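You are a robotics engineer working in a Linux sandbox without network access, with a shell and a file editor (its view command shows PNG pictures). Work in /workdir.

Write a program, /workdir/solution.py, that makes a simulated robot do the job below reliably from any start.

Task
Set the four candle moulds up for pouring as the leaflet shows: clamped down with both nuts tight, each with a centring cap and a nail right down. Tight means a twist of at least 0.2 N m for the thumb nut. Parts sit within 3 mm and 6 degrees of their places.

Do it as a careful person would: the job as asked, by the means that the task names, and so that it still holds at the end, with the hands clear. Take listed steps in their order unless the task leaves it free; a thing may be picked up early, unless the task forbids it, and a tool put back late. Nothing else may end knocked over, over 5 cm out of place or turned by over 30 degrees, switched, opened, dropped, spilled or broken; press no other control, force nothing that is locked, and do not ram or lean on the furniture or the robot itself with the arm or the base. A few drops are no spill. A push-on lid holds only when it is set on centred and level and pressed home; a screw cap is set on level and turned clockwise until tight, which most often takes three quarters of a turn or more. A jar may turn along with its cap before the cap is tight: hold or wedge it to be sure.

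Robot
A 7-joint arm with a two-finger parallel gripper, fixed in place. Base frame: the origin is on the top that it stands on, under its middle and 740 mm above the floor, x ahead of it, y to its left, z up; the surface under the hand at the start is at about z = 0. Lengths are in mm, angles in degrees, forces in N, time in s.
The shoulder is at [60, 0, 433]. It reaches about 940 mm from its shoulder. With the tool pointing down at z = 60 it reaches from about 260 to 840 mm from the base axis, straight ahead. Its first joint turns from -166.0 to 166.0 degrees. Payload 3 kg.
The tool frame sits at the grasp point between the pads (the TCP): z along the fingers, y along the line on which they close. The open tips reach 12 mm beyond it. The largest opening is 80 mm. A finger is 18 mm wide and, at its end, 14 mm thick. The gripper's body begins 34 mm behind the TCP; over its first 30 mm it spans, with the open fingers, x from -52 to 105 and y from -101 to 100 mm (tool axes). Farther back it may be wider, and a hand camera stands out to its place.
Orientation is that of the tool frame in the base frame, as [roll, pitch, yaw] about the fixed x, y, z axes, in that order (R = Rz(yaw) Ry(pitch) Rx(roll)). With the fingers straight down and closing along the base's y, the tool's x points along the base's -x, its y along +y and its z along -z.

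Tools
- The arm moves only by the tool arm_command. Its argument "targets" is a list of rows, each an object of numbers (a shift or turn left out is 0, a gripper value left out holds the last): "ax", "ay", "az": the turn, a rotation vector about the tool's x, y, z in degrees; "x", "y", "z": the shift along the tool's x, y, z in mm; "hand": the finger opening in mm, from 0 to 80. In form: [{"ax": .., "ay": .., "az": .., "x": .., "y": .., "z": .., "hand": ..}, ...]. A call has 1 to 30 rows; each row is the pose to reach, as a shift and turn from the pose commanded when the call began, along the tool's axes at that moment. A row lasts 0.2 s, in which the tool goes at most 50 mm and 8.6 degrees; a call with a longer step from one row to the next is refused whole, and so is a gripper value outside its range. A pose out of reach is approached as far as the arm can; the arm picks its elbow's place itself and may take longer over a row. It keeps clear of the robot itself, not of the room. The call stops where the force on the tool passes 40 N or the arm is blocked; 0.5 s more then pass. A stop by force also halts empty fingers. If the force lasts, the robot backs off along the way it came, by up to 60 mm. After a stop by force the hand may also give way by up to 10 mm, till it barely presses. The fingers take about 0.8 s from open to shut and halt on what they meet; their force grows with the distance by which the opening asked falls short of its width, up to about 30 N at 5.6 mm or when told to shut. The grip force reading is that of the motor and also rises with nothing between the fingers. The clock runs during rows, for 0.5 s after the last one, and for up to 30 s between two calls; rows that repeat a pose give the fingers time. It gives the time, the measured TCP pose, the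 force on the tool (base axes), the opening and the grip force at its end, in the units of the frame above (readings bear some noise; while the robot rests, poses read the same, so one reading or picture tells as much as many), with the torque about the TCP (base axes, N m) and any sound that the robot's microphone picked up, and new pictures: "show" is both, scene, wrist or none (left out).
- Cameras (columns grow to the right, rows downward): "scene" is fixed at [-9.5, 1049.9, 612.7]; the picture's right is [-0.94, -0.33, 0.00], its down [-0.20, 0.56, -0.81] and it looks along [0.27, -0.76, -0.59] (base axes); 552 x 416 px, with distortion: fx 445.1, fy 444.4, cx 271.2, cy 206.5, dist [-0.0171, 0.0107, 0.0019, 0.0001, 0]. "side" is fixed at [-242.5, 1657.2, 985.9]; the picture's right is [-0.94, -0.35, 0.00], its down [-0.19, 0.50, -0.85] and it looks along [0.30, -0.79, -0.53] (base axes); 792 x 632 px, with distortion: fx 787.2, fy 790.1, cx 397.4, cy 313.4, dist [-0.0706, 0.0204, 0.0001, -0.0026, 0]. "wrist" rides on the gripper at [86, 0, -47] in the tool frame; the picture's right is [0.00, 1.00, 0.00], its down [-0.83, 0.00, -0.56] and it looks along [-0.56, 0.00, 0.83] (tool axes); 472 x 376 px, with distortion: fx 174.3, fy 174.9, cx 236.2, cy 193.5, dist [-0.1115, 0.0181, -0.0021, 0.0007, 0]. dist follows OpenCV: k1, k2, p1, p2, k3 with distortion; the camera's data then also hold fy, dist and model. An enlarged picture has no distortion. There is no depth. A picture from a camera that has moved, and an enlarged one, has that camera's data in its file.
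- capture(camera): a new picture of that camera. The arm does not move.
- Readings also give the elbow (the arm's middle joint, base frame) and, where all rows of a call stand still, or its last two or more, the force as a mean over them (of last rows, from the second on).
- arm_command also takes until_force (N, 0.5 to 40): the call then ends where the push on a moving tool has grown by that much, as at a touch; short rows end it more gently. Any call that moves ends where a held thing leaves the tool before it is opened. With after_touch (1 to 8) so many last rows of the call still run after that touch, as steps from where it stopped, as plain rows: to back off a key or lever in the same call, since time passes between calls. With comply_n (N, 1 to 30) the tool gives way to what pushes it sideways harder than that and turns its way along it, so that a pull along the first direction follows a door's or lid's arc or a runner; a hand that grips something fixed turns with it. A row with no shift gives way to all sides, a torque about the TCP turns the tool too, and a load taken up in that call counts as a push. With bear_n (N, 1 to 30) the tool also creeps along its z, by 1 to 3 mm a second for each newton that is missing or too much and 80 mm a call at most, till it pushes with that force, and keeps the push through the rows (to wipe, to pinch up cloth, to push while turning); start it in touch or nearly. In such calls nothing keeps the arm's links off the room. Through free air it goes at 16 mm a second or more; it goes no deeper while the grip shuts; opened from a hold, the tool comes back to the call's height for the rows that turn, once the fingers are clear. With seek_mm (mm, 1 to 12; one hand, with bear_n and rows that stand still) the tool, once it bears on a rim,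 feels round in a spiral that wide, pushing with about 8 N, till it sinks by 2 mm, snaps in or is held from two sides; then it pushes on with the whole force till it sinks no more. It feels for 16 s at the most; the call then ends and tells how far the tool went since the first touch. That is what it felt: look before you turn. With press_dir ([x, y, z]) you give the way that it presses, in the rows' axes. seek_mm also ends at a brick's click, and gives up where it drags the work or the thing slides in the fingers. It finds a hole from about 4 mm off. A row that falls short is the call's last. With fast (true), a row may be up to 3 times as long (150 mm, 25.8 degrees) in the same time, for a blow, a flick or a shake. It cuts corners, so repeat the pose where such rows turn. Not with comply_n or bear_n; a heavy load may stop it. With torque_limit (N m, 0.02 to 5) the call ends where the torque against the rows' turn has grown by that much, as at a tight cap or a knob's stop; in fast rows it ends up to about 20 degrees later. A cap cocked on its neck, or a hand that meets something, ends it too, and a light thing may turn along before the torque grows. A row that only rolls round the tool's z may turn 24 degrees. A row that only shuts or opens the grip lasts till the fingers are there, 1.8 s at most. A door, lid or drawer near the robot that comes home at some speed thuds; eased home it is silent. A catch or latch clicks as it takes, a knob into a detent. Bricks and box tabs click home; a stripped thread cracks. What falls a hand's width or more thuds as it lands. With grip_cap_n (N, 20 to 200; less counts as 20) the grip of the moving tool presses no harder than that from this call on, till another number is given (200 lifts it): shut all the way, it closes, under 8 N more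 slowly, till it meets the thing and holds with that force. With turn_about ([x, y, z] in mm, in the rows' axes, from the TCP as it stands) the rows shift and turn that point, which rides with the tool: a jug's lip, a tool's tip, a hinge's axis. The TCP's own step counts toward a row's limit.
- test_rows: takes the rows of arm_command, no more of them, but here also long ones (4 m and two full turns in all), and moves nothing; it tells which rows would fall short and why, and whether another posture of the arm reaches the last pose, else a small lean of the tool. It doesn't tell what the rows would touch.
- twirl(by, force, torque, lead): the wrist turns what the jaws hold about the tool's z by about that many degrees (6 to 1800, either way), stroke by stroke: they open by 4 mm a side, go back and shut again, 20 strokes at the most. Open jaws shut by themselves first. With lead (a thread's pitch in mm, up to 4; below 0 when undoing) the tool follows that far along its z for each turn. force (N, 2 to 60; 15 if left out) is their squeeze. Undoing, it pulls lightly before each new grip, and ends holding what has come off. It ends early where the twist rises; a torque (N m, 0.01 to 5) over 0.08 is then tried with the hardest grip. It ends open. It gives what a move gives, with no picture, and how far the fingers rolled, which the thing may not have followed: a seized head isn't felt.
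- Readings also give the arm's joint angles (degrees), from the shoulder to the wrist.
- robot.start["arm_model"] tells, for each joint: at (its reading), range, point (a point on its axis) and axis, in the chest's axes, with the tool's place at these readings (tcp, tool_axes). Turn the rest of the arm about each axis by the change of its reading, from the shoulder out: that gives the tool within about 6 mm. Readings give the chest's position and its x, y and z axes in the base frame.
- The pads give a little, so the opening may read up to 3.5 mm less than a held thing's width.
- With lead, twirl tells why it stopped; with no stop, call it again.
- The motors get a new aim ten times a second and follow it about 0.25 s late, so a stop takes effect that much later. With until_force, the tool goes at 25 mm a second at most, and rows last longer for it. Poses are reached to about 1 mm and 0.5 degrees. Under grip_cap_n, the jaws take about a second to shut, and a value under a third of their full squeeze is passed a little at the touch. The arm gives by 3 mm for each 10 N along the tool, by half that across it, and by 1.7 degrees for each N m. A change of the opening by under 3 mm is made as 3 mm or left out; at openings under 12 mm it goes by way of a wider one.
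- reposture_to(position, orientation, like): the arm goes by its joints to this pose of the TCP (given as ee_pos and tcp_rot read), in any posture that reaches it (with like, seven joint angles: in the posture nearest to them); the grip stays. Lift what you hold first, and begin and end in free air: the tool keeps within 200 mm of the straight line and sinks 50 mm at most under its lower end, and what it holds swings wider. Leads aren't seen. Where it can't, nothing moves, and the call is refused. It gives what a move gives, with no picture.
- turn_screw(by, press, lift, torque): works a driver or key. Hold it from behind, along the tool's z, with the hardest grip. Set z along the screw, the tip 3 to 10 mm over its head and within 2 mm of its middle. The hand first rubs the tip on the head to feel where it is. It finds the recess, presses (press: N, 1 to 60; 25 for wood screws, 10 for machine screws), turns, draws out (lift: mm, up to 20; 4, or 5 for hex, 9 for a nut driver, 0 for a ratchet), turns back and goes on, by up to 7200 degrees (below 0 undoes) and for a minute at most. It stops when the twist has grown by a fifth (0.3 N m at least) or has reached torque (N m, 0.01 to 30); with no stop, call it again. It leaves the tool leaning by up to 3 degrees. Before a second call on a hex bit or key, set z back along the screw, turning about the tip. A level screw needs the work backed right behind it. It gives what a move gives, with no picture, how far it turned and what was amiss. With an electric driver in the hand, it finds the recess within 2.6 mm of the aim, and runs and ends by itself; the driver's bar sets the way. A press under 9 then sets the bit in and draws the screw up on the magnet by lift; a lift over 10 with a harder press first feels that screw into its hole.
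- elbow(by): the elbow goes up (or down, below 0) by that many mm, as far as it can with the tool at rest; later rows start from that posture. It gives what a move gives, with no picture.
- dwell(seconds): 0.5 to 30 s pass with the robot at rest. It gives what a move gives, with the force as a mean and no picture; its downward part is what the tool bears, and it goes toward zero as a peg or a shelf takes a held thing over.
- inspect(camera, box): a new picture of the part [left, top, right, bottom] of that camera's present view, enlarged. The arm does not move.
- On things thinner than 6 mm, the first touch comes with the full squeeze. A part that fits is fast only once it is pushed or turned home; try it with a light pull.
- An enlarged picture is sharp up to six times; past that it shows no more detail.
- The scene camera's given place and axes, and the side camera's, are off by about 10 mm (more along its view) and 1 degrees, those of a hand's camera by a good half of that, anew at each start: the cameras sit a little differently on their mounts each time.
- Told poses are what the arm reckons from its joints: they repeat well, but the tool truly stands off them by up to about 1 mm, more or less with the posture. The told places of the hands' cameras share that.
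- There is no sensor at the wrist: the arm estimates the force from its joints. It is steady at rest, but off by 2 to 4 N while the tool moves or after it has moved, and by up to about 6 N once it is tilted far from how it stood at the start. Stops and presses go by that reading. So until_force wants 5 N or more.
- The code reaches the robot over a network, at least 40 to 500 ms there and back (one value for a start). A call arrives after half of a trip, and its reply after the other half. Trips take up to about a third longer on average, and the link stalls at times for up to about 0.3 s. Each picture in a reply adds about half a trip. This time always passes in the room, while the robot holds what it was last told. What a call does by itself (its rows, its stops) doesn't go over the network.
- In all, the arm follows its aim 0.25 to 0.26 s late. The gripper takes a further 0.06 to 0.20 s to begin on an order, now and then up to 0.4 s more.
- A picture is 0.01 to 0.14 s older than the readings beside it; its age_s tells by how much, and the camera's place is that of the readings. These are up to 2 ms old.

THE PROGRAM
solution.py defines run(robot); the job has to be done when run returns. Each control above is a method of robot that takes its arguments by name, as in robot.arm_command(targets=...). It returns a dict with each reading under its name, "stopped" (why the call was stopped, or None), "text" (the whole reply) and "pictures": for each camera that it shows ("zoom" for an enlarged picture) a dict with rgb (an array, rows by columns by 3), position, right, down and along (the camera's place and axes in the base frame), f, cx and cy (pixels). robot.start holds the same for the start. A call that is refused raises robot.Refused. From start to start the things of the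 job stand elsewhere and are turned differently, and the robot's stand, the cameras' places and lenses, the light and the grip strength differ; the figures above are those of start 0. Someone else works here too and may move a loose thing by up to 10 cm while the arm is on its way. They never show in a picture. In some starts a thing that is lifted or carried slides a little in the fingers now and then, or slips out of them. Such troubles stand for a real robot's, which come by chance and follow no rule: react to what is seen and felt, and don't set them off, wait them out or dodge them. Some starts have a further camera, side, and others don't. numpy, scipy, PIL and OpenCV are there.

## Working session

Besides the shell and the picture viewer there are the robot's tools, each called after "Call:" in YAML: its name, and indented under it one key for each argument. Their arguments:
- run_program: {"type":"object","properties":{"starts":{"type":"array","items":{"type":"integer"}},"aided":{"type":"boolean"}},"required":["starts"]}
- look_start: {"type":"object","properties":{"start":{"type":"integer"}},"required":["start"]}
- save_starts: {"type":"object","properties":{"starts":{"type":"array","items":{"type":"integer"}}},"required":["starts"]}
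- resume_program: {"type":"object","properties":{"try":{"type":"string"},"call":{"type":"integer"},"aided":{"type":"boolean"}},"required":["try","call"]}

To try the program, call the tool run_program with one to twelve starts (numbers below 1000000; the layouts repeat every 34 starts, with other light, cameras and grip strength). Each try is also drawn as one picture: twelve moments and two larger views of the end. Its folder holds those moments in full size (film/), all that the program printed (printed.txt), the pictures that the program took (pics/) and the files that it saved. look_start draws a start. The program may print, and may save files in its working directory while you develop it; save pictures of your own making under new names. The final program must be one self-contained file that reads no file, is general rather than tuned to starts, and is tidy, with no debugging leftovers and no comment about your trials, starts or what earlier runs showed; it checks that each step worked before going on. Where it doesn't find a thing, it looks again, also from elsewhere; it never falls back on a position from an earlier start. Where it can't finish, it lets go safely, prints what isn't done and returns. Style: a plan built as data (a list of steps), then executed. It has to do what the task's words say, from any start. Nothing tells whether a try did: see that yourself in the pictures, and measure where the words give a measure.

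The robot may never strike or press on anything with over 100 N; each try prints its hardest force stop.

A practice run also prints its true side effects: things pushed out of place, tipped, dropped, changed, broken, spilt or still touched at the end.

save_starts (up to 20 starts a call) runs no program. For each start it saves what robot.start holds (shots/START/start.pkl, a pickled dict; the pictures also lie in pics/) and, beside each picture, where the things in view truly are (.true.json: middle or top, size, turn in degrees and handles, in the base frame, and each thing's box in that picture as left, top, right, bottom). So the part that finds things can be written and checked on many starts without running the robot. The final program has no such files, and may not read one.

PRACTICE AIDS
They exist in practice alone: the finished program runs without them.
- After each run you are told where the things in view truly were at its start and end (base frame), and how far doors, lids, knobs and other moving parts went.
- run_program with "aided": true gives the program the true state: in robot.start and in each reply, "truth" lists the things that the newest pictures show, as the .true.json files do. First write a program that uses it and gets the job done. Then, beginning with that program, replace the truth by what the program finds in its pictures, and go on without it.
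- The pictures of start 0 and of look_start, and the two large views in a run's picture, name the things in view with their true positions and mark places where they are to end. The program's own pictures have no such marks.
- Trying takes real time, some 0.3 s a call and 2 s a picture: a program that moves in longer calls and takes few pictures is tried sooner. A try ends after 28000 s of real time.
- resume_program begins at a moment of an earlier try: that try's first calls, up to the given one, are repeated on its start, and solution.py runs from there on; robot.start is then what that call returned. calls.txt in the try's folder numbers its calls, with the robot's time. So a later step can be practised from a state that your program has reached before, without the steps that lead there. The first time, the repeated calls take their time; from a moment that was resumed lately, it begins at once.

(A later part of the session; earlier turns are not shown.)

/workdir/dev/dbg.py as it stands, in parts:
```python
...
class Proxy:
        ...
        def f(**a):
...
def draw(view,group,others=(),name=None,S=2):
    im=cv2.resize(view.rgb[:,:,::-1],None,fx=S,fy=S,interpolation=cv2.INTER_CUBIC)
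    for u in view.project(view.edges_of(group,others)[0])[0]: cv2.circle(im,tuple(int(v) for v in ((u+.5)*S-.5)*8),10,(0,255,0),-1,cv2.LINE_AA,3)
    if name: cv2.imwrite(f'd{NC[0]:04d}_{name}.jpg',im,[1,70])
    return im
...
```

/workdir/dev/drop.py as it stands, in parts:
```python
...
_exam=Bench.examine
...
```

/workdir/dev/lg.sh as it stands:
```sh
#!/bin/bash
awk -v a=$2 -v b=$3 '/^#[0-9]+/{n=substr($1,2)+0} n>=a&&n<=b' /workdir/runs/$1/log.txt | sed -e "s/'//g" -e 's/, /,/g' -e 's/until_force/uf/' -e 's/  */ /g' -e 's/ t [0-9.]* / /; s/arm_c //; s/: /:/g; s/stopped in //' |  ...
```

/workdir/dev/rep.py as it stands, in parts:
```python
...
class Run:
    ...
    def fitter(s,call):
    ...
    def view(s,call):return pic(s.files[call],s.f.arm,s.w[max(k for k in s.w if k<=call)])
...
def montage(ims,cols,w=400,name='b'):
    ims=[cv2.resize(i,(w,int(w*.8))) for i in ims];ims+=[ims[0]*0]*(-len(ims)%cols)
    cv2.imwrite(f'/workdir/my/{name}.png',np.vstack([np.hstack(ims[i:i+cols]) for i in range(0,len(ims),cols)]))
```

Call:
run_program:
  starts: [39,43]
  aided: true

```text
start 39: the program ran to its end; ended at 1757 s after 627 calls; force stops 0; side effects: pm nut1 was dropped, not set down; pm nut0 was dropped, not set down; picture: runs/021_start39/film.png
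truly, at the start (base frame, mm): cooling plate middle [424.0, 76.0, 43.0], turned -134.0 degrees; single mould middle [343.0, -79.0, 43.0], turned -1.0 degrees; centring cap middle [284.0, -27.0, 21.0], turned -135.0 degrees; long nail middle [681.0, 294.0, 59.0], turned -133.0 degrees; single mould middle [293.0, -152.0, 43.0], turned -135.0 degrees; centring cap middle [226.0, -85.0, 21.0], turned -135.0 degrees; long nail middle [650.0, 261.0, 59.0], turned -133.0 degrees; single mould middle [419.0, -161.0, 43.0], turned -135.0 degrees; centring cap middle [168.0, -143.0, 21.0], turned -135.0 degrees; long nail middle [620.0, 227.0, 59.0], turned -133.0 degrees; single mould middle [361.0, -219.0, 43.0], turned -135.0 degrees; centring cap middle [235.0, -210.0, 21.0], turned -135.0 degrees; long nail middle [590.0, 194.0, 59.0], turned -133.0 degrees; clamp plate middle [714.0, 171.0, 25.0], turned -133.0 degrees; thumb nut middle [642.0, 330.0, 17.0], turned 138.0 degrees; thumb nut middle [530.0, 230.0, 17.0], turned 106.0 degrees
truly, at the end (base frame, mm): cooling plate middle [424.0, 76.0, 43.0], turned -134.0 degrees; single mould middle [343.0, -79.0, 43.0], turned -1.0 degrees; centring cap middle [423.0, 24.0, 83.0], turned 40.0 degrees; long nail middle [371.0, 76.0, 64.0], turned -47.0 degrees; single mould middle [293.0, -152.0, 43.0], turned -135.0 degrees; centring cap middle [226.0, -85.0, 21.0], turned -135.0 degrees; long nail middle [423.0, 24.0, 64.0], turned -70.0 degrees; single mould middle [371.0, 76.0, 44.0], turned -71.0 degrees; centring cap middle [168.0, -143.0, 21.0], turned -135.0 degrees; long nail middle [620.0, 228.0, 59.0], turned -133.0 degrees; single mould middle [424.0, 23.0, 44.0], turned -104.0 degrees; centring cap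 middle [371.0, 76.0, 83.0], turned 45.0 degrees; long nail middle [590.0, 195.0, 59.0], turned -133.0 degrees; clamp plate middle [746.0, 143.0, 25.0], turned -160.0 degrees; thumb nut middle [360.0, 12.0, 83.0], turned 111.0 degrees; thumb nut middle [485.0, 76.0, 18.0], turned -158.0 degrees
#85 fit nail 1: the nail has left the fingers
#108 fit nail 1: the fingers didn't close on the nail
#135 fit mould 2: the mould has left the fingers
#180 fit nut 1: the nut has left the fingers
#206 fit nut 1: the nut has left the fingers
#252 fit cap 2: the cap has left the fingers
#307 fit nail 2: the nail has left the fingers
#430 fit nail 2: the nail isn't seen where it was let go
#494 fit nail 2: the nail stopped 7 mm above its seat
#498 fit nail 2: the nail has left the fingers
solution.py:1533: UserWarning: Gimbal lock detected. Setting third angle to zero since it is not possible to uniquely determine all angles.
  if plan := self.best_grasp(part, holds, goals):
#560 fit nut 2: the nut has left the fingers
#610 fit nut 2: the nut has left the fingers
#627 fit nut 2: no nut was found that the hand can take
#627 fit nut 2: no nut was found that the hand can take
#627 fit nut 2: no nut was found that the hand can take
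#627 fit nut 2: no nut was found that the hand can take
#627 GAVE UP fit nut 2
#627 The moulds are ready for pouring.

start 43: the program ran to its end; ended at 281 s after 88 calls; force stops 0; side effects: none; picture: runs/021_start43/film.png
truly, at the start (base frame, mm): cooling plate middle [260.0, 210.0, 43.0], turned -90.0 degrees; single mould middle [321.0, 39.0, 43.0], turned -93.0 degrees; centring cap middle [226.0, 45.0, 21.0], turned -93.0 degrees; long nail middle [277.0, 545.0, 59.0], turned -92.0 degrees; single mould middle [316.0, -43.0, 43.0], turned -93.0 degrees; centring cap middle [221.0, -37.0, 21.0], turned -93.0 degrees; long nail middle [275.0, 500.0, 59.0], turned -92.0 degrees; single mould middle [415.0, 33.0, 43.0], turned -93.0 degrees; centring cap middle [216.0, -119.0, 21.0], turned -93.0 degrees; long nail middle [274.0, 455.0, 59.0], turned -92.0 degrees; single mould middle [411.0, -49.0, 43.0], turned -93.0 degrees; centring cap middle [311.0, -125.0, 21.0], turned -93.0 degrees; long nail middle [272.0, 410.0, 59.0], turned -92.0 degrees; clamp plate middle [382.0, 474.0, 25.0], turned -92.0 degrees; thumb nut middle [221.0, 543.0, 17.0], turned -8.0 degrees; thumb nut middle [211.0, 434.0, 17.0], turned -92.0 degrees
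truly, at the end (base frame, mm): cooling plate middle [260.0, 210.0, 43.0], turned -90.0 degrees; single mould middle [321.0, 39.0, 43.0], turned -93.0 degrees; centring cap middle [226.0, 45.0, 21.0], turned -93.0 degrees; long nail middle [277.0, 545.0, 59.0], turned -92.0 degrees; single mould middle [316.0, -43.0, 43.0], turned -93.0 degrees; centring cap middle [221.0, -37.0, 21.0], turned -93.0 degrees; long nail middle [275.0, 500.0, 59.0], turned -92.0 degrees; single mould middle [415.0, 33.0, 43.0], turned -93.0 degrees; centring cap middle [216.0, -119.0, 21.0], turned -93.0 degrees; long nail middle [274.0, 455.0, 59.0], turned -92.0 degrees; single mould middle [411.0, -49.0, 43.0], turned -93.0 degrees; centring cap middle [311.0, -125.0, 21.0], turned -93.0 degrees; long nail middle [272.0, 410.0, 59.0], turned -92.0 degrees; clamp plate middle [382.0, 474.0, 25.0], turned -92.0 degrees; thumb nut middle [221.0, 543.0, 17.0], turned -8.0 degrees; thumb nut middle [211.0, 434.0, 17.0], turned -92.0 degrees
#88 LOST mould
#88 fit mould 1: no mould was found that the hand can take
#88 fit mould 1: no mould was found that the hand can take
#88 fit mould 1: no mould was found that the hand can take
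#88 fit mould 1: no mould was found that the hand can take
#88 fit mould 1: no mould was found that the hand can take
#88 fit mould 1: no mould was found that the hand can take
#88 GAVE UP fit mould 1
#88 fit mould 2: no mould was found that the hand can take
#88 fit mould 2: no mould was found that the hand can take
#88 fit mould 2: no mould was found that the hand can take
#88 fit mould 2: no mould was found that the hand can take
#88 fit mould 2: no mould was found that the hand can take
#88 fit mould 2: no mould was found that the hand can take
#88 GAVE UP fit mould 2
#88 fit nut 1: no nut was found that the hand can take
#88 fit nut 1: no nut was found that the hand can take
#88 fit nut 1: no nut was found that the hand can take
#88 fit nut 1: no nut was found that the hand can take
#88 fit nut 1: no nut was found that the hand can take
#88 fit nut 1: no nut was found that the hand can take
#88 GAVE UP fit nut 1
#88 fit nut 2: no nut was found that the hand can take
#88 fit nut 2: no nut was found that the hand can take
#88 fit nut 2: no nut was found that the hand can take
#88 fit nut 2: no nut was found that the hand can take
#88 fit nut 2: no nut was found that the hand can take
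#88 fit nut 2: no nut was found that the hand can take
#88 GAVE UP fit nut 2
#88 The moulds are ready for pouring.
```

```bash
cd /workdir; for k in 39 43; do mkdir -p my/keep/$k; cp runs/021_start$k/pics/* my/keep/$k/; done; dev/lg.sh 021_start43 0 90 200 | head -70
```

```text
== find the parts #0
#1 {to:[0,0,-77,0,0,0]} [-26.5,392.0,330.2] F [-0.1,-0.5,-0.8] w 80.0 0.1 [67,-20,37,152,17,45,90] 
 sightings PLATE 2s 0.81 [269 220] 90; 0.37 [266 151] 89; 0.36 [395 477] 88;
#3 repos {dq:0} [253.0,212.2,328.3] F [0.9,0.8,-1.0] w 80.0 0.0 [21,-46,32,171,28,54,99] 
#6 repos {dq:1} [292.9,245.5,330.2] F [-0.6,1.2,-0.1] w 80.0 0.0 [48,-20,-2,153,0,61,0] 
#9 repos {dq:0} [317.1,259.8,328.0] F [0.6,0.4,-0.3] w 80.0 0.0 [52,-23,-7,159,-4,44,-115] 
 sightings PLATE 0s 0.86 [260 205] 90; 0.39 [261 132] 90; 0.33 [260 279] 90;
 sightings PLATE 0s 0.91 [263 213] 90; 0.35 [262 286] 90; 0.34 [263 139] 90;
 sightings PLATE 0s 0.79 [255 212] 90; 0.31 [255 287] 90; 0.28 [257 138] 92;
 cal [ 0.29 0.51 -1.25 0.71 -0.07 0.32] [259.1 209.7 0. 0. 0. 90.1] [0.88 0.92 0.81]
 sightings RACK 7s 0.67 [320 476] -91; 0.46 [320 -44] 86; 0.43 [598 179] -179;
 sightings BOARD 3s 0.75 [320 470] 87; 0.69 [365 213] -1; 0.68 [320 -44] 86;
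 sightings LEAFLET 0s 0.50 [537 518] -91; 0.45 [539 418] -86; 0.42 [574 519] -95;
#12 repos {dq:4} [387.2,560.4,240.4] F [-0.5,1.6,-0.2] w 80.0 0.0 [93,72,-67,64,55,108,-16] 
#18 repos {dq:5} [355.0,578.6,240.4] F [-1.6,1.7,0.2] w 80.0 0.1 [100,75,-72,64,53,107,-32] 
#24 repos {dq:4} [354.9,572.3,240.9] F [-1.3,0.8,0.7] w 80.0 0.1 [101,73,-69,66,50,104,-32] 
#30 repos {dq:4} [387.4,553.6,241.2] F [-0.5,1.5,0.3] w 80.0 0.0 [93,69,-64,66,52,106,-16] 
 cal [ 0.45 -0.31 -1.43 0.56 -0.05 0.2 ] [259.1 209.7 0. 0. 0. 90.1] [0.88 0.91 0.81 0.76 0.82 0.84 0.78]
 survey #35 0.62 [ 0.8 -1.3 0. 0. 0. 0.2] [319. 475.7 0. 0. 0. -91.8]
 survey #35 0.85 [5.5 1.1 0. 0. 0. 0.3] [319.1 475.7 0. 0. 0. 88.2]
 cand clamp plate #35 16 1 50s 0.94 [381 474 25] 0; 0.33 [206 449 30] 2; 0.20 [293 514 28] 0;
 cand mould #35 16 1 19s 0.20 [250 544 41] 0;
 cand mould #35 16 4 74s 0.29 [288 484 43] 90; 0.42 [242 541 39] 90; 0.26 [262 443 38] 89; 0.32 [229 606 32] 95; 0.27 [252 468 60] 89;
#36 repos {dq:4} [282.9,616.6,162.2] F [-0.4,1.4,-0.1] w 80.0 0.0 [97,74,-54,60,49,99,-12] 
#38 repos {dq:4} [269.1,623.1,163.4] F [-1.1,1.9,-0.5] w 80.0 0.1 [101,76,-58,59,50,100,-20] 
#40 repos {dq:3} [276.1,619.7,162.9] F [-1.0,0.9,0.1] w 80.0 0.1 [100,76,-58,59,51,100,-16] 
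 cand mould #41 3 4 5s 0.32 [233 559 37] 84;
 truth [(thumb nut,[221.0,543.0,17.0],0)]
 cand cap #41 16 1 30s 0.20 [293 523 20] 0; 0.21 [227 398 20] 1;
 cand cap #41 16 5 85s 0.56 [257 507 35] 89; 0.59 [249 507 56] 89; 0.55 [238 494 33] 87; 0.53 [252 529 37] 89; 0.41 [247 458 34] 89;
#42 repos {dq:4} [318.0,565.3,146.7] F [-0.2,2.2,-0.9] w 80.0 0.0 [100,72,-59,76,59,96,-8] 
#44 repos {dq:5} [307.4,575.5,146.7] F [0.0,1.4,-0.6] w 80.0 0.1 [101,73,-58,72,55,96,-13] 
#46 repos {dq:4} [312.8,570.4,146.4] F [-0.9,0.9,0.3] w 80.0 0.1 [99,70,-55,74,53,94,-10] 
 cand cap #47 3 5 7s
 truth [(long nail,[275.0,500.0,59.0],1)]
#48 repos {dq:4} [309.5,566.6,166.4] F [0.1,1.7,-0.3] w 80.0 0.1 [105,75,-66,77,64,101,-10] 
#50 repos {dq:5} [314.4,560.7,167.0] F [-0.8,1.1,-0.3] w 80.0 0.0 [106,79,-72,78,70,104,-8] 
#52 repos {dq:4} [304.1,571.4,167.0] F [-1.3,1.5,-0.6] w 80.0 0.1 [106,79,-71,75,67,104,-14] 
 cand cap #53 3 5 6s
 truth [(long nail,[275.0,500.0,59.0],1)]
 cand cap #53 0 5 0s
 truth []
#54 repos {dq:4} [294.7,602.6,148.1] F [-0.6,1.6,0.1] w 80.0 0.0 [96,71,-49,64,46,95,-12] 
#56 repos {dq:4} [281.4,609.4,147.6] F [-1.6,1.9,0.9] w 80.0 0.0 [100,74,-53,63,46,96,-20] 
#58 repos {dq:3} [287.7,606.3,147.8] F [-2.0,1.4,-0.3] w 80.0 0.0 [98,73,-53,63,47,96,-16] 
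 cand cap #59 3 5 6s
 truth [(long nail,[277.0,545.0,59.0],1),(thumb nut,[221.0,543.0,17.0],0)]
 cand cap #59 0 5 0s
 truth []
 cand nail #59 16 0 1s 0.77 [274 500 59] 0; 0.77 [271 410 59] 0; 0.74 [273 456 63] 0; 0.78 [276 545 64] 0;
 cand nut #59 16 1 14s 0.83 [219 543 18] 1; 0.86 [210 434 18] 0; 0.29 [299 473 16] 3; 0.27 [298 437 16] 1; 0.22 [300 506 24] 3;
== fit mould 1 #59
 cand mould #59 0 1 0s
 cand mould #59 0 4 0s
 cand mould #59 0 1 0s
 cand mould #59 0 4 0s
#60 repos {dq:4} [386.8,559.8,241.1] F [-1.2,2.3,-1.2] w 80.0 0.0 [93,71,-66,64,54,107,-16] 
#65 repos {dq:4} [354.0,577.7,240.8] F [-1.6,0.0,-0.5] w 80.0 0.1 [100,75,-71,64,52,106,-32] 
 cand mould #69 8 1 12s 0.28 [514 363 34] 3;
 cand mould #69 8 4 36s 0.40 [271 485 101] 90; 0.31 [279 482 48] 94; 0.36 [287 523 78] 86; 0.37 [244 542 39] 88; 0.23 [369 317 37] 88;
#70 repos {dq:6} [467.2,258.1,258.8] F [-1.8,1.0,-1.4] w 80.0 0.1 [96,74,-88,114,68,110,-195] 
 sightings PLATE 0s 0.74 [259 210] 90; 0.32 [273 209] 91; 0.32 [259 136] 90;
 sightings RACK 1s 0.70 [319 476] -91; 0.34 [321 521] -91; 0.30 [318 431] -91;
 sightings BOARD 1s 0.66 [319 476] 88; 0.30 [320 521] 88; 0.21 [332 557] 79;
 cand mould #73 0 1 0s
 cand mould #73 0 4 0s
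 cand mould #73 0 1 0s
 cand mould #73 0 4 0s
#74 repos {dq:4} [379.0,585.4,339.2] F [-0.9,0.7,-0.1] w 80.0 0.1 [87,69,-68,46,51,119,-18] 
#79 repos {dq:6} [448.4,554.9,328.8] F [-0.3,0.6,-0.1] w 80.0 0.0 [97,71,-83,72,69,105,-186] 
```

```bash
cd /workdir && dev/lg.sh 021_start39 84 305 175 | grep -v "^#.*repos" | grep -v "^#.*{to:" | grep -v "sight_assembly" | awk '!/^#/ || /touch/' | head -120
```

```text
!! fit nail 1:the nail has left the fingers
 cand nail #96 8 0 2s
 cand nail #96 8 6 49s 0.46 [657 237 42] 59; 0.32 [693 235 46] 42; 0.31 [745 415 42] 136;
 cand nail #102 3 6 9s 0.62 [659 250 24] 65;
 truth [(long nail,[659.0,250.0,26.0],70),(long nail,[650.0,261.0,59.0],1)]
 grasp squar nail [659. 250. 24.] tilt 65 120 5s (lean 30,[-5.8,-0.1,90.8,180.0,35.0,-179.3],3.7,0.0,5.8)
 sight #105 0.55 [-0.7 -0.1 -0. -4.5 3.8 -0.6] [635.6 208.1 8.4 1.6 71.3 62.8]
!! fit nail 1:the fingers didnt close on the nail
 grasp squar nail [658. 250. 24.] tilt 71 120 2s (lean 26,[-8.3,0.1,87.2,180.0,45.0,179.5],3.7,0.0,7.9)
 sight #111 0.61 [ 1.1 1.4 -0. 2.1 -1.2 0. ] [637. 210.1 6.4 1.4 68.9 62.6]
 sight_load #115 0.78 [ 2.6 -0.4 0.5 0. 1.2 -0. ] [637. 210.7 128.4 1. 70.2 62.2]
 sight_load #117 0.69 [ 1.9 0.5 1. 0.4 1.9 -0. ] [370.9 74.3 128.9 0.2 1.7 150.5]
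 sight_load #119 0.71 [-1.4 -0.2 -1.5 0.2 -2.1 0. ] [370.1 75.9 111. 0.2 -2. 150.6]
 let_go #124 0.72 [ 1.6 -1.2 -0. -1.9 -2.5 -0. ] [374.9 73.1 14.1 0.4 3.1 150.3]
== fit mould 2 #124
 grasp squar mould [ 361. -220. 42.] tilt 0 24 4s (lean 0,[-0.0,-0.0,65.5,-180.0,0.0,-75.0],44.5,0.0,0.6)
 sight #128 0.92 [-0.3 0.3 0.4 -0. 0. 0. ] [ 360.4 -219.2 8.7 0.1 0. -0. ]
 sight_load #132 0.81 [-0.6 -0.3 0.4 -0.3 -0. 0. ] [ 361.1 -219.1 128.7 0.1 -0.2 0. ]
 DROP 35
!! fit mould 2:the mould has left the fingers
 cand mould #146 8 1 8s 0.86 [ 371 -258 43] 0;
 cand mould #152 3 4 6s 0.87 [ 371 -258 43] 0;
 truth [(single mould,[371.0,-258.0,43.0],0)]
 grasp squar mould [ 371. -258. 43.] tilt 0 24 2s (lean 0,[0.0,0.0,65.5,180.0,0.0,-120.0],44.5,0.0,0.4)
 sight #155 0.90 [-0.1 -0.1 -0.3 0.1 -0.1 0. ] [ 370.7 -258.1 9. 0. -0.1 -2. ]
 sight_load #159 0.88 [-0.3 -0.2 -0.1 0.2 -0.1 -0. ] [ 370.7 -257.8 127.6 0. 0. -2.2]
 sight_load #161 0.86 [ 0.3 0.3 -0.1 0.1 -0. 0. ] [423.7 22.9 127.5 -0. 0. 30.2]
 sight_load #163 0.85 [-0.2 0.1 0.4 0. 0.1 -0. ] [424.3 23.5 39. -0.1 0. 30.7]
#165 {uf:7,to:[0,0,19,0,0,0]} [424.3,23.9,75.3] F [0.8,0.8,1.1] w 44.2 41.6 [3,29,-4,155,-21,-4,-70] row 10:touch 
 let_go #168 0.90 [ 0.6 -0.4 -0.1 -0. 0. -0. ] [424.3 23.6 9.9 -0. 0. 30.4]
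== fit nut 1 #168
 grasp squar nut [642. 330. 17.] tilt 0 24 3s (lean 0,[0.0,-0.0,15.5,180.0,0.0,-45.0],25,0.0,1.8)
 sight #173 0.87 [-0.2 0.1 -0. -0.3 0.1 0. ] [642.1 330.3 8.8 0.3 0. -0. ]
 sight_load #177 0.82 [-0.4 -0. -0. 0.1 0.3 -0. ] [642.1 329.8 128.1 0.1 -0.1 0.1]
 DROP 20
!! fit nut 1:the nut has left the fingers
 cand nut #191 8 1 6s 0.84 [653 319 17] 1; 0.32 [705 230 18] 1; 0.28 [755 175 20] 1; 0.21 [798 480 11] 2; 0.21 [722 426 5] 1;
 cand nut #197 3 7 4s 0.86 [653 319 17] 0;
 truth [(thumb nut,[653.0,319.0,17.0],0)]
 grasp squar nut [653. 319. 17.] tilt 0 24 3s (lean 7,[-0.2,0.4,15.5,180.0,-8.0,-60.0],25,0.0,2.2)
 sight #200 0.90 [-0.1 -0. 0.1 -0.1 0.1 0. ] [652.9 318.8 8.8 0.2 0.1 4. ]
 sight_load #204 0.82 [ 0.6 -0.2 0.1 -0. 0.7 -0. ] [652.6 318.8 128.5 -0.6 -0. 4.2]
 DROP 0
!! fit nut 1:the nut has left the fingers
 cand nut #217 8 1 6s 0.84 [652 319 17] 0; 0.34 [705 230 17] 0; 0.29 [757 179 19] 3; 0.30 [717 126 15] 1; 0.21 [667 179 16] 1;
 cand nut #223 3 7 4s 0.84 [652 319 17] 0;
 truth [(thumb nut,[652.0,319.0,17.0],0)]
 grasp squar nut [652. 319. 17.] tilt 0 24 2s (lean 0,[0.0,-0.0,15.5,180.0,0.0,-60.0],25,0.0,1.9)
 sight #226 0.90 [ 0.1 -0.3 -0.1 -0.1 0.1 0. ] [652.4 318.6 9.3 0.1 -0. -4. ]
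 sight_load #230 0.82 [ 0.5 -0.4 -0.4 0. 0.3 -0. ] [652.3 318.8 126.8 -0.2 0. -3.8]
 sight_load #233 0.82 [ 0.4 0.3 -0.3 0.1 -0.1 0. ] [359. 12.6 127.8 0. 0.3 -29.6]
 sight_load #235 0.86 [ 0. -0. -0.1 -0.1 0. -0. ] [360.3 12. 104.7 0.1 0.3 -29.6]
#237 {uf:7,to:[0,0,19,0,0,0]} [360.6,11.0,91.9] F [0.8,0.2,-4.3] w 24.4 41.5 [-6,25,18,164,43,-10,-123] row 10:touch 
 let_go #240 0.91 [-0.2 -0.2 0.1 -0.1 -0.2 -0. ] [360.5 11.6 75.5 0. -0.2 -29.6]
== fit cap 2 #240
 grasp squar cap [284. -27. 19.] tilt 0 2 5s (lean 8,[-0.2,0.4,25.5,180.0,-8.0,-60.0],14.5,0.0,7.7)
 sight #245 0.87 [-0. -0.4 0.3 0. 0.1 -0.1] [284.1 -27.1 8.1 0. 0.1 45. ]
 sight_load #249 0.85 [-0.5 -0.1 0.4 -0.1 -0.1 0.5] [284. -26.6 128.8 0. 0.1 45.6]
 DROP 70
!! fit cap 2:the cap has left the fingers
 cand cap #263 8 1 13s 0.88 [290 -31 21] 0; 0.51 [ 293 -150 25] 8; 0.50 [343 -78 14] 1; 0.55 [370 74 24] 1; 0.26 [423 23 75] 3;
 cand cap #271 3 5 10s 0.86 [290 -31 20] 0; 0.24 [300 -13 32] 90;
 truth [(centring cap,[290.0,-31.0,21.0],0)]
 grasp squar cap [290. -31. 20.] tilt 0 2 6s (lean 8,[-0.1,0.4,25.5,180.0,-8.0,-75.0],14.5,0.0,7.8)
 sight #275 0.89 [-0.1 0.1 -0.1 -0.2 -0.2 -0.1] [290.2 -31. 8.6 -0.4 -0.1 50. ]
 sight_load #279 0.85 [-0. 0.3 0.7 0. -0.3 0.6] [290.3 -30.4 128.7 -0. -0.1 50.7]
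 sight_load #281 0.83 [-0.2 -0.2 -0.2 -0.1 0. 0.2] [ 423.8 23.5 127.8 0.1 -0.1 -134.5]
 sight_load #283 0.83 [-0.6 -0.1 -0.3 -0. 0. 0.1] [ 423.7 23.4 96.3 0. -0.1 -134.3]
#285 {uf:7,to:[-2,0,15,0,0,0]} [425.3,23.0,100.2] F [0.5,1.1,-1.0] w 13.9 42.4 [-16,23,14,154,-10,11,38] row 7:touch 
#286 {uf:15,to:[-1,0,7,0,0,0]} [425.5,23.2,100.0] F [0.6,0.6,1.7] w 13.9 42.2 [-16,23,14,154,-10,11,38] row 4:touch 
#287 {uf:15,to:[-1,0,7,0,0,0]} [425.6,22.9,100.0] F [-0.3,1.4,2.1] w 13.9 41.7 [-16,23,14,154,-10,11,38] row 4:touch 
#288 {uf:15,to:[-1,0,7,0,0,0]} [425.5,23.1,99.9] F [-0.5,0.2,3.2] w 13.9 42.1 [-16,23,14,154,-10,11,38] row 4:touch 
 sight_load #290 0.78 [ 0.7 -0.4 -3.6 -0.1 0.3 -0.4] [ 423.6 22.4 92.2 -0.4 -0.3 -135.1]
 sight_load #292 0.81 [ 0.1 0.8 -0. -0. 0.1 0. ] [ 423.8 23.5 96. -0.4 0.2 -134.3]
#294 {uf:7,to:[-2,0,15,0,0,0]} [424.4,22.4,104.2] F [0.6,2.4,-0.2] w 13.9 41.7 [-17,22,15,154,-9,11,36] row 7:touch 
 let_go #298 0.89 [-0.3 -0.5 -0.4 0.2 0.3 -0.3] [ 424.2 22.9 70.8 -0.3 -0.1 -134.8]
== fit nail 2 #298
 grasp squar nail [650. 261. 59.] tilt 0 120 5s (lean 0,[0.0,-0.0,89.5,180.0,0.0,-75.0],3.7,0.0,1.5)
 sight #301 0.82 [ 0.1 -0.2 -0.1 -0.1 -0. 0. ] [ 650.5 260. 8.5 0.5 -0.4 -132.6]
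 sight_load #305 0.78 [ 2.3 0.4 -0.7 0. -1.3 0. ] [ 653.6 258.5 127.1 1.7 -0. -132.6]
 DROP 0
```

```bash
cd /workdir && dev/lg.sh 021_start39 306 630 150 | grep -v "^#.*repos" | grep -v "^#.*{to:" | grep -v "sight_assembly" | awk '!/^#/ || /touch/' | sed -e 's/\(sight[_a-z]* #[0-9]* [0-9.]*\) \[[^]]*\]/\1/' | head -130
```

```text
!! fit nail 2:the nail has left the fingers
 cand nail #318 8 0 2s
 cand nail #318 8 6 58s 0.47 [734 310 19] 105; 0.27 [695 132 50] 137; 0.35 [774 429 35] 46; 0.21 [808 381 41] 134;
 cand nail #324 3 6 9s 0.40 [730 307 15] 102;
 truth [(long nail,[728.0,308.0,11.0],90)]
 cand nail #334 8 0 2s 0.20 [651 260 57] 1;
 cand nail #334 8 6 60s 0.55 [728 309 8] 90; 0.55 [727 367 33] 48; 0.50 [712 25 7] 91; 0.37 [722 74 36] 134; 0.20 [651 260 57] 1;
 cand nail #340 3 6 11s 0.50 [729 308 8] 95; 0.24 [736 320 41] 136;
 truth [(long nail,[728.0,308.0,11.0],90)]
 cand nail #346 3 6 11s 0.22 [728 380 15] 102; 0.20 [753 346 33] 44;
 truth []
 cand nail #353 3 6 11s 0.37 [712 25 7] 93; 0.35 [722 18 41] 136; 0.28 [687 0 8] 97;
 truth []
 cand nail #363 8 0 2s
 cand nail #363 8 6 63s 0.24 [356 -20 105] 135; 0.29 [517 257 5] 84; 0.20 [563 149 55] 135;
 cand nail #373 8 0 2s
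 cand nail #373 8 6 64s 0.53 [ 395 -135 21] 91; 0.50 [ 482 -202 10] 93; 0.35 [ 457 -213 34] 50;
 cand nail #379 3 6 10s 0.30 [ 399 -113 32] 60; 0.22 [ 433 -133 10] 88; 0.22 [ 389 -133 66] 57;
 truth []
 cand nail #387 3 6 10s 0.42 [ 484 -202 8] 92;
 truth []
 sightings PLATE 3s 0.78 [423 76] 45; 0.27 [379 50] 103; 0.25 [411 42] 5;
 sightings RACK 2s 0.78 [669 213] -132; 0.31 [720 268] -132; 0.28 [729 278] -132;
 sightings BOARD 2s 0.81 [ 297 -156] 45; 0.35 [ 237 -222] 36; 0.30 [347 -81] 53;
 cand nail #410 8 0 2s
 cand nail #410 8 6 87s 0.63 [729 308 11] 91; 0.23 [729 493 42] 42; 0.25 [487 83 48] 136; 0.22 [831 372 35] 44;
 cand nail #416 3 6 11s 0.58 [729 307 10] 92; 0.20 [731 324 41] 134;
 truth [(long nail,[728.0,308.0,11.0],90)]
 grasp squar nail [729. 307. 10.] tilt 92 120 1s None
 grasp squar nail [729. 307. 10.] tilt 92 0 0s None
 grasp squar nail [729. 307. 10.] tilt 92 840 2s None
 grasp rough nail [729. 307. 10.] tilt 92 37 1s (lean 0,[-12.5,0.0,49.6,-86.1,58.9,-86.7],np.float64(23.621796641838955),0.0,3.9)
 sight #419 0.65 [ 694.4 273.8 11.7 178. 87.6 -137.7]
 sight_load #423 0.15 [693. 272.3 131.2 -0.1 89.2 44.3]
 sight_load #423 0.28 [697.7 277.4 117. -0.4 66.7 44.4]
 sight_load #424 0.19 [691.1 272.7 134.2 0. 86.8 44. ]
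 sight_load #424 0.26 [ 704.7 285.5 145.6 179.7 64. -136.2]
#427 {uf:6,to:[0,0,24,0,0,0]} [527.1,444.7,14.2] F [1.6,0.9,1.6] w 2.3 42.0 [36,59,7,95,-13,27,-83] row 13:touch 
 let_go #430 0.01 [-2.6 0.1 7.2 0.2 0.1 0.8] [537.1 396.2 18.2 179.7 88. -75.5]
!! fit nail 2:the nail isnt seen where it was let go
 cand nail #442 8 0 2s
 cand nail #442 8 6 59s 0.64 [528 442 3] 90; 0.28 [618 301 60] 133; 0.27 [586 253 53] 134; 0.20 [695 494 40] 136;
 cand nail #448 3 6 10s 0.59 [528 443 4] 89; 0.26 [527 426 35] 134;
 truth [(long nail,[528.0,444.0,3.0],88)]
 grasp squar nail [528. 443. 4.] tilt 89 120 3s (lean 34,[-12.5,-0.0,84.8,180.0,55.0,-180.0],3.7,0.0,7.0)
 sight #452 0.63 [565.3 408.2 2.9 -0.1 88.9 134.7]
 sight_load #456 0.65 [563. 409.8 120.8 -0.8 85. 133.9]
 sight_load #460 0.67 [425.2 21.1 127.1 -0.2 0.8 105.6]
 sight_load #462 0.67 [424.4 24.2 111.8 -0.1 -1.5 105.8]
#464 {uf:7,to:[61,0,51,0,0,0]} [428.8,9.8,179.2] F [0.5,0.8,2.0] w 2.3 42.4 [-24,18,8,143,46,60,-160] row 4:touch 
 sight_load #466 0.72 [423.6 25.8 111.3 0.2 -2.8 105.6]
#468 {uf:7,to:[58,0,53,0,0,0]} [428.0,10.9,114.8] F [0.4,1.5,1.4] w 2.3 42.5 [-23,28,9,140,49,51,-164] row 29:touch 
#469 {uf:15,to:[6,0,6,0,0,0]} [428.1,10.5,114.3] F [-0.4,0.8,1.2] w 2.3 41.4 [-23,28,9,140,49,51,-164] row 5:touch 
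#470 {uf:15,to:[5,0,6,0,0,0]} [428.4,10.3,114.3] F [0.8,1.0,1.8] w 2.3 42.2 [-23,28,9,140,49,51,-164] row 4:touch 
#471 {uf:15,to:[5,0,6,0,0,0]} [427.9,10.5,114.4] F [0.0,0.6,3.4] w 2.3 41.8 [-23,28,10,141,49,50,-164] row 4:touch 
 sight_load #473 0.70 [424.8 22.8 113.4 -0.6 2.4 105.5]
#475 {uf:7,to:[60,0,51,0,0,0]} [427.7,10.9,178.6] F [0.7,1.9,0.4] w 2.3 42.3 [-24,17,9,143,46,59,-158] row 4:touch 
 sight_load #477 0.68 [422.1 25.7 113.3 0.7 0. 105.6]
#479 {uf:7,to:[60,0,51,0,0,0]} [428.0,9.3,113.8] F [-0.4,0.6,1.1] w 2.3 42.2 [-24,29,10,139,48,53,-165] row 28:touch 
#480 {uf:15,to:[8,0,6,0,0,0]} [428.5,8.3,113.3] F [0.9,0.5,2.9] w 2.3 42.2 [-24,29,9,139,48,53,-164] row 5:touch 
#481 {uf:15,to:[7,0,6,0,0,0]} [428.6,8.0,113.1] F [1.4,-0.3,2.2] w 2.3 42.2 [-24,29,10,139,48,53,-165] row 4:touch 
#482 {uf:15,to:[6,0,7,0,0,0]} [428.8,8.6,112.8] F [0.4,-0.3,0.3] w 2.3 42.2 [-24,29,10,139,48,53,-165] row 5:touch 
 sight_load #484 0.69 [424.2 25. 112.2 -0.3 -1.1 105.5]
#486 {uf:7,to:[59,0,53,0,0,0]} [427.4,12.1,178.3] F [0.3,3.3,0.5] w 2.3 42.4 [-24,17,10,144,46,58,-158] row 4:touch 
 sight_load #488 0.72 [421.8 27. 111.1 0.3 -1.8 105.4]
#490 {uf:7,to:[57,0,55,0,0,0]} [427.1,9.7,113.4] F [0.8,0.1,0.0] w 2.3 41.9 [-24,28,10,141,48,49,-164] row 29:touch 
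#491 {uf:15,to:[6,0,6,0,0,0]} [428.5,9.5,113.1] F [-0.3,1.7,1.4] w 2.3 42.2 [-24,28,10,141,48,50,-164] row 4:touch 
#492 {uf:15,to:[5,1,6,0,0,0]} [427.5,9.2,113.0] F [-0.2,1.4,3.5] w 2.3 41.8 [-24,28,11,141,48,49,-164] row 4:touch 
#493 {uf:15,to:[5,0,6,0,0,0]} [428.1,9.6,112.7] F [0.0,0.1,0.8] w 2.3 41.9 [-24,28,11,141,48,49,-163] row 4:touch 
!! fit nail 2:the nail stopped 7 mm above its seat
 sight_load #495 0.75 [423.7 21.6 114.8 0.1 2.8 105.5]
 DROP 25
!! fit nail 2:the nail has left the fingers
 cand nail #509 8 0 2s
 cand nail #509 8 6 62s 0.57 [ 476 -133 6] 94; 0.29 [462 -90 49] 178; 0.36 [ 560 -116 20] 106; 0.23 [429 118 46] 43; 0.40 [601 156 44] 43;
 cand nail #515 3 6 9s 0.62 [ 478 -132 5] 91; 0.24 [ 481 -115 39] 44; 0.21 [ 443 -148 23] 59;
 truth [(long nail,[478.0,-132.0,3.0],89)]
 grasp squar nail [ 478. -132. 5.] tilt 91 120 0s None
 grasp squar nail [ 478. -132. 5.] tilt 91 0 0s None
 grasp squar nail [ 478. -132. 5.] tilt 91 840 1s (lean 1,[9.5,0.0,86.3,180.0,90.0,0.0],3.7,0.0,4.2)
 sight #518 0.58 [ 494.6 -178.7 7.2 179. -87.5 111.4]
 sight_load #522 0.60 [ 494.7 -178.5 131.7 173.7 -89.1 116.9]
 sight_load #522 0.61 [ 494.7 -178.5 131.1 169. -89.5 121.6]
 sight_load #523 0.61 [ 494.7 -178.5 132. 174.6 -88.9 116. ]
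#526 {uf:6,to:[-1,0,24,0,0,0]} [459.2,407.6,13.0] F [0.4,-0.8,0.6] w 2.3 41.7 [44,51,2,112,-8,18,-39] row 13:touch 
 let_go #529 0.66 [-0.2 1.6 -6.5 1.6 0. 0.4] [459.7 322.1 -0.6 -0. -88.4 -89.5]
 grasp squar nail [459. 372. 1.] tilt 88 120 2s (lean 8,[13.0,-0.0,83.8,180.0,-80.0,180.0],3.7,0.0,9.2)
 sight #534 0.75 [459.8 320.8 -2.4 0.1 -86.3 -89.6]
 sight_load #538 0.69 [459.6 318.3 130.9 -2.9 -87.9 -87. ]
 sight_load #541 0.74 [424.1 23.1 128.9 0. 0.4 0.6]
 sight_load #543 0.76 [428.4 23.9 113. 0. -2.4 0.3]
 let_go #548 0.85 [-1.4 -0.4 -1.7 -0.4 -0.1 -0. ] [422.5 23.1 12.3 -0.4 -0.1 0.5]
== fit nut 2 #548
 grasp squar nut [530. 230. 17.] tilt 0 24 1s (lean 0,[-0.0,0.0,15.5,-180.0,0.0,-165.0],25,0.0,1.0)
 sight #553 0.87 [529.9 230. 8.8 0.2 0. -4. ]
 sight_load #557 0.82 [529.7 229.7 128. 0.1 0.1 -3.9]
 DROP 40
!! fit nut 2:the nut has left the fingers
 cand nut #571 8 1 8s 0.51 [527 229 18] 6; 0.31 [687 168 21] 1; 0.36 [718 422 5] 1; 0.21 [691 158 15] 2;
 cand nut #571 8 7 32s 0.90 [525 229 20] 39; 0.37 [628 200 19] 87; 0.33 [689 172 24] 88; 0.43 [651 77 26] 108; 0.33 [535 257 15] 91;
 cand nut #577 3 7 7s 0.91 [525 229 20] 39;
 truth [(thumb nut,[525.0,229.0,20.0],40)]
 grasp squar nut [525. 229. 20.] tilt 39 24 1s (lean 5,[-2.1,-0.0,14.6,180.0,45.0,-179.8],25,0.0,2.7)
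 sight #580 0.88 [520.1 227.7 14.2 3. 39.9 16. ]
 sight_load #584 0.77 [520.5 227.7 132.1 2.8 40. 15.9]
 sight_load #587 0.73 [485.5 140.8 159.7 0.1 -0.5 -59.4]
 sight_load #589 0.80 [487.4 139.4 104.5 0.1 0.7 -59.9]
 sight_load #591 0.79 [489.7 135.4 104. 0.2 -0.1 -61. ]
#593 {uf:7,to:[13,0,13,0,0,0]} [488.4,135.9,100.9] F [3.4,-1.9,2.6] w 26.1 41.6 [98,64,-52,140,23,17,94] row 5:touch 
 sight_load #595 0.80 [490.5 134. 104.3 0.1 0.1 -61. ]
#597 {uf:7,to:[14,0,13,0,0,0]} [490.6,133.4,100.8] F [1.5,-2.0,0.9] w 26.1 42.3 [98,64,-52,140,23,17,94] row 5:touch 
 sight_load #599 0.80 [492.2 130.3 104.2 0.1 0.9 -60.9]
!! fit nut 2:the nut has left the fingers
 cand nut #621 8 1 8s 0.79 [485 76 18] 0; 0.38 [378 76 83] 3; 0.33 [333 28 30] 6; 0.31 [637 220 16] 2; 0.23 [616 183 14] 0;
 cand nut #627 3 7 6s 0.83 [485 76 18] 0; 0.25 [486 63 26] 109;
 truth [(thumb nut,[485.0,76.0,18.0],0)]
 grasp squar nut [485. 76. 18.] tilt 0 24 0s None
 grasp squar nut [485. 76. 18.] tilt 0 48 0s None
 grasp rough nut [485. 76. 18.] tilt 0 48 0s None
!! fit nut 2:no nut was found that the hand can take
 grasp squar nut [485. 76. 18.] tilt 0 24 0s None
 grasp squar nut [485. 76. 18.] tilt 0 48 0s None
 grasp rough nut [485. 76. 18.] tilt 0 48 0s None
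!! fit nut 2:no nut was found that the hand can take
 grasp squar nut [485. 76. 18.] tilt 0 24 0s None
 grasp squar nut [485. 76. 18.] tilt 0 48 0s None
 grasp rough nut [485. 76. 18.] tilt 0 48 0s None
!! fit nut 2:no nut was found that the hand can take
 grasp squar nut [485. 76. 18.] tilt 0 24 0s None
 grasp squar nut [485. 76. 18.] tilt 0 48 0s None
```

```bash
cd /workdir && export OMP_NUM_THREADS=1 OPENBLAS_NUM_THREADS=1 && dev/lg.sh 021_start39 585 611 160; cat > dev/a9.py <<'E'
from rep import *
r=Run('021_start39');f=r.fitter(577);b=f.bench
ims=[draw(r.view(c),b.assembly) for c in (587,589,591)]
ims+=[cv2.imread(r.dir+f'/d0{c}_exam.jpg')[:,k*520:k*520+520] for c in (324,416) for k in range(3)]
montage(ims,3,420)
E
python3 dev/a9.py
```

```text
#585 repos {dq:1} [498.2,176.4,179.4] F [2.0,0.6,0.3] w 26.1 41.8 [78,29,-48,137,4,34,50] 
#586 repos {dq:0} [483.9,143.5,174.9] F [3.5,-2.0,-0.5] w 26.1 42.2 [108,57,-64,146,19,22,91] 
 sight_load #587 0.73 [-0.8 -0.5 -0.4 -0. -0.5 -0. ] [485.5 140.8 159.7 0.1 -0.5 -59.4]
 sight_assembly #587 0.73 [ 1.2 0.3 -0.3 0. 0. -0.4] [423.7 75.7 -0.3 0. 0. 45. ]
#588 {uf:9,to:[38,1,40,0,0,0]} [485.9,142.2,119.1] F [2.8,-1.3,1.5] w 26.1 42.1 [101,61,-55,142,22,18,93] 
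 sight_load #589 0.80 [ 0.3 -0.1 0.7 0.1 0.6 -0. ] [487.4 139.4 104.5 0.1 0.7 -59.9]
 sight_assembly #589 0.56 [ 4.8 -0.2 -0. 0. 0. -1. ] [424.8 72.6 -0. 0. 0. 44. ]
#590 {uf:9,to:[-3,0,3,1,-1,1]} [488.1,137.9,119.3] F [0.4,-0.5,0.0] w 26.1 42.3 [100,62,-55,141,22,19,94] 
 sight_load #591 0.79 [-0.4 0.2 -0.8 0.1 -0.1 0. ] [489.7 135.4 104. 0.2 -0.1 -61. ]
 sight_assembly #591 0.50 [ 1.5 0.1 -0.3 0. 0. -0. ] [425.6 71.3 -0.3 0. 0. 44. ]
#592 {uf:9,to:[8,0,10,0,0,0]} [489.1,136.8,106.7] F [3.6,-0.1,1.9] w 26.1 42.1 [99,63,-53,140,23,18,94] 
#593 {uf:7,to:[13,0,13,0,0,0]} [488.4,135.9,100.9] F [3.4,-1.9,2.6] w 26.1 41.6 [98,64,-52,140,23,17,94] row 5:touch 
#594 {to:[-13,0,-13,0,0,0]} [488.8,135.8,119.7] F [3.4,-2.7,1.8] w 26.1 41.4 [100,62,-55,141,22,18,94] 
 sight_load #595 0.80 [-0.6 0.5 -0.1 -0. 0.2 -0. ] [490.5 134. 104.3 0.1 0.1 -61. ]
 sight_assembly #595 0.42 [ 3.1 -0.1 -0.3 0. 0. 0. ] [427. 68.5 -0.3 0. 0. 44. ]
#596 {uf:9,to:[7,0,12,0,0,0]} [490.1,132.9,106.8] F [3.8,-1.3,0.6] w 26.1 41.9 [98,63,-53,140,23,17,94] 
#597 {uf:7,to:[14,0,13,0,0,0]} [490.6,133.4,100.8] F [1.5,-2.0,0.9] w 26.1 42.3 [98,64,-52,140,23,17,94] row 5:touch 
#598 {to:[-13,0,-13,0,0,0]} [490.6,132.5,119.2] F [3.3,-2.8,0.6] w 26.1 41.6 [100,62,-55,141,22,18,93] 
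 sight_load #599 0.80 [ 0.5 -0.3 0.4 -0.1 0.8 -0. ] [492.2 130.3 104.2 0.1 0.9 -60.9]
 sight_assembly #599 0.26 [-1.1 3. -0. 0. 0. 0. ] [429.1 70.9 -0. 0. 0. 44. ]
#600 {to:[-40,-1,-38,0,0,0]} [490.4,132.1,174.7] F [3.6,-1.0,1.8] w 26.1 42.1 [106,57,-64,145,20,22,90] 
#601 repos {dq:1} [461.0,206.0,333.2] F [2.2,-0.7,-0.9] w 26.1 42.3 [59,2,-34,129,5,69,109] 
#602 repos {dq:0} [400.0,79.5,328.4] F [1.9,0.1,1.0] w 26.1 41.7 [-8,-28,23,162,15,45,107] 
#606 repos {dq:5} [462.3,74.7,329.8] F [2.5,0.4,0.8] w 26.1 41.7 [15,-7,-4,141,-1,61,1] 
#610 repos {dq:29} [489.0,67.9,327.1] F [0.4,-0.7,1.9] w 0.0 32.2 [15,-10,-5,147,-6,43,-85] the held thing left the tool [heard:thud]
!! fit nut 2:the nut has left the fingers
#611 {to:[0,0,0,0,0,0,80]} [489.0,67.9,327.1] F [0.3,-0.7,1.9] w 79.9 0.0 [15,-10,-5,147,-6,43,-85] 
```

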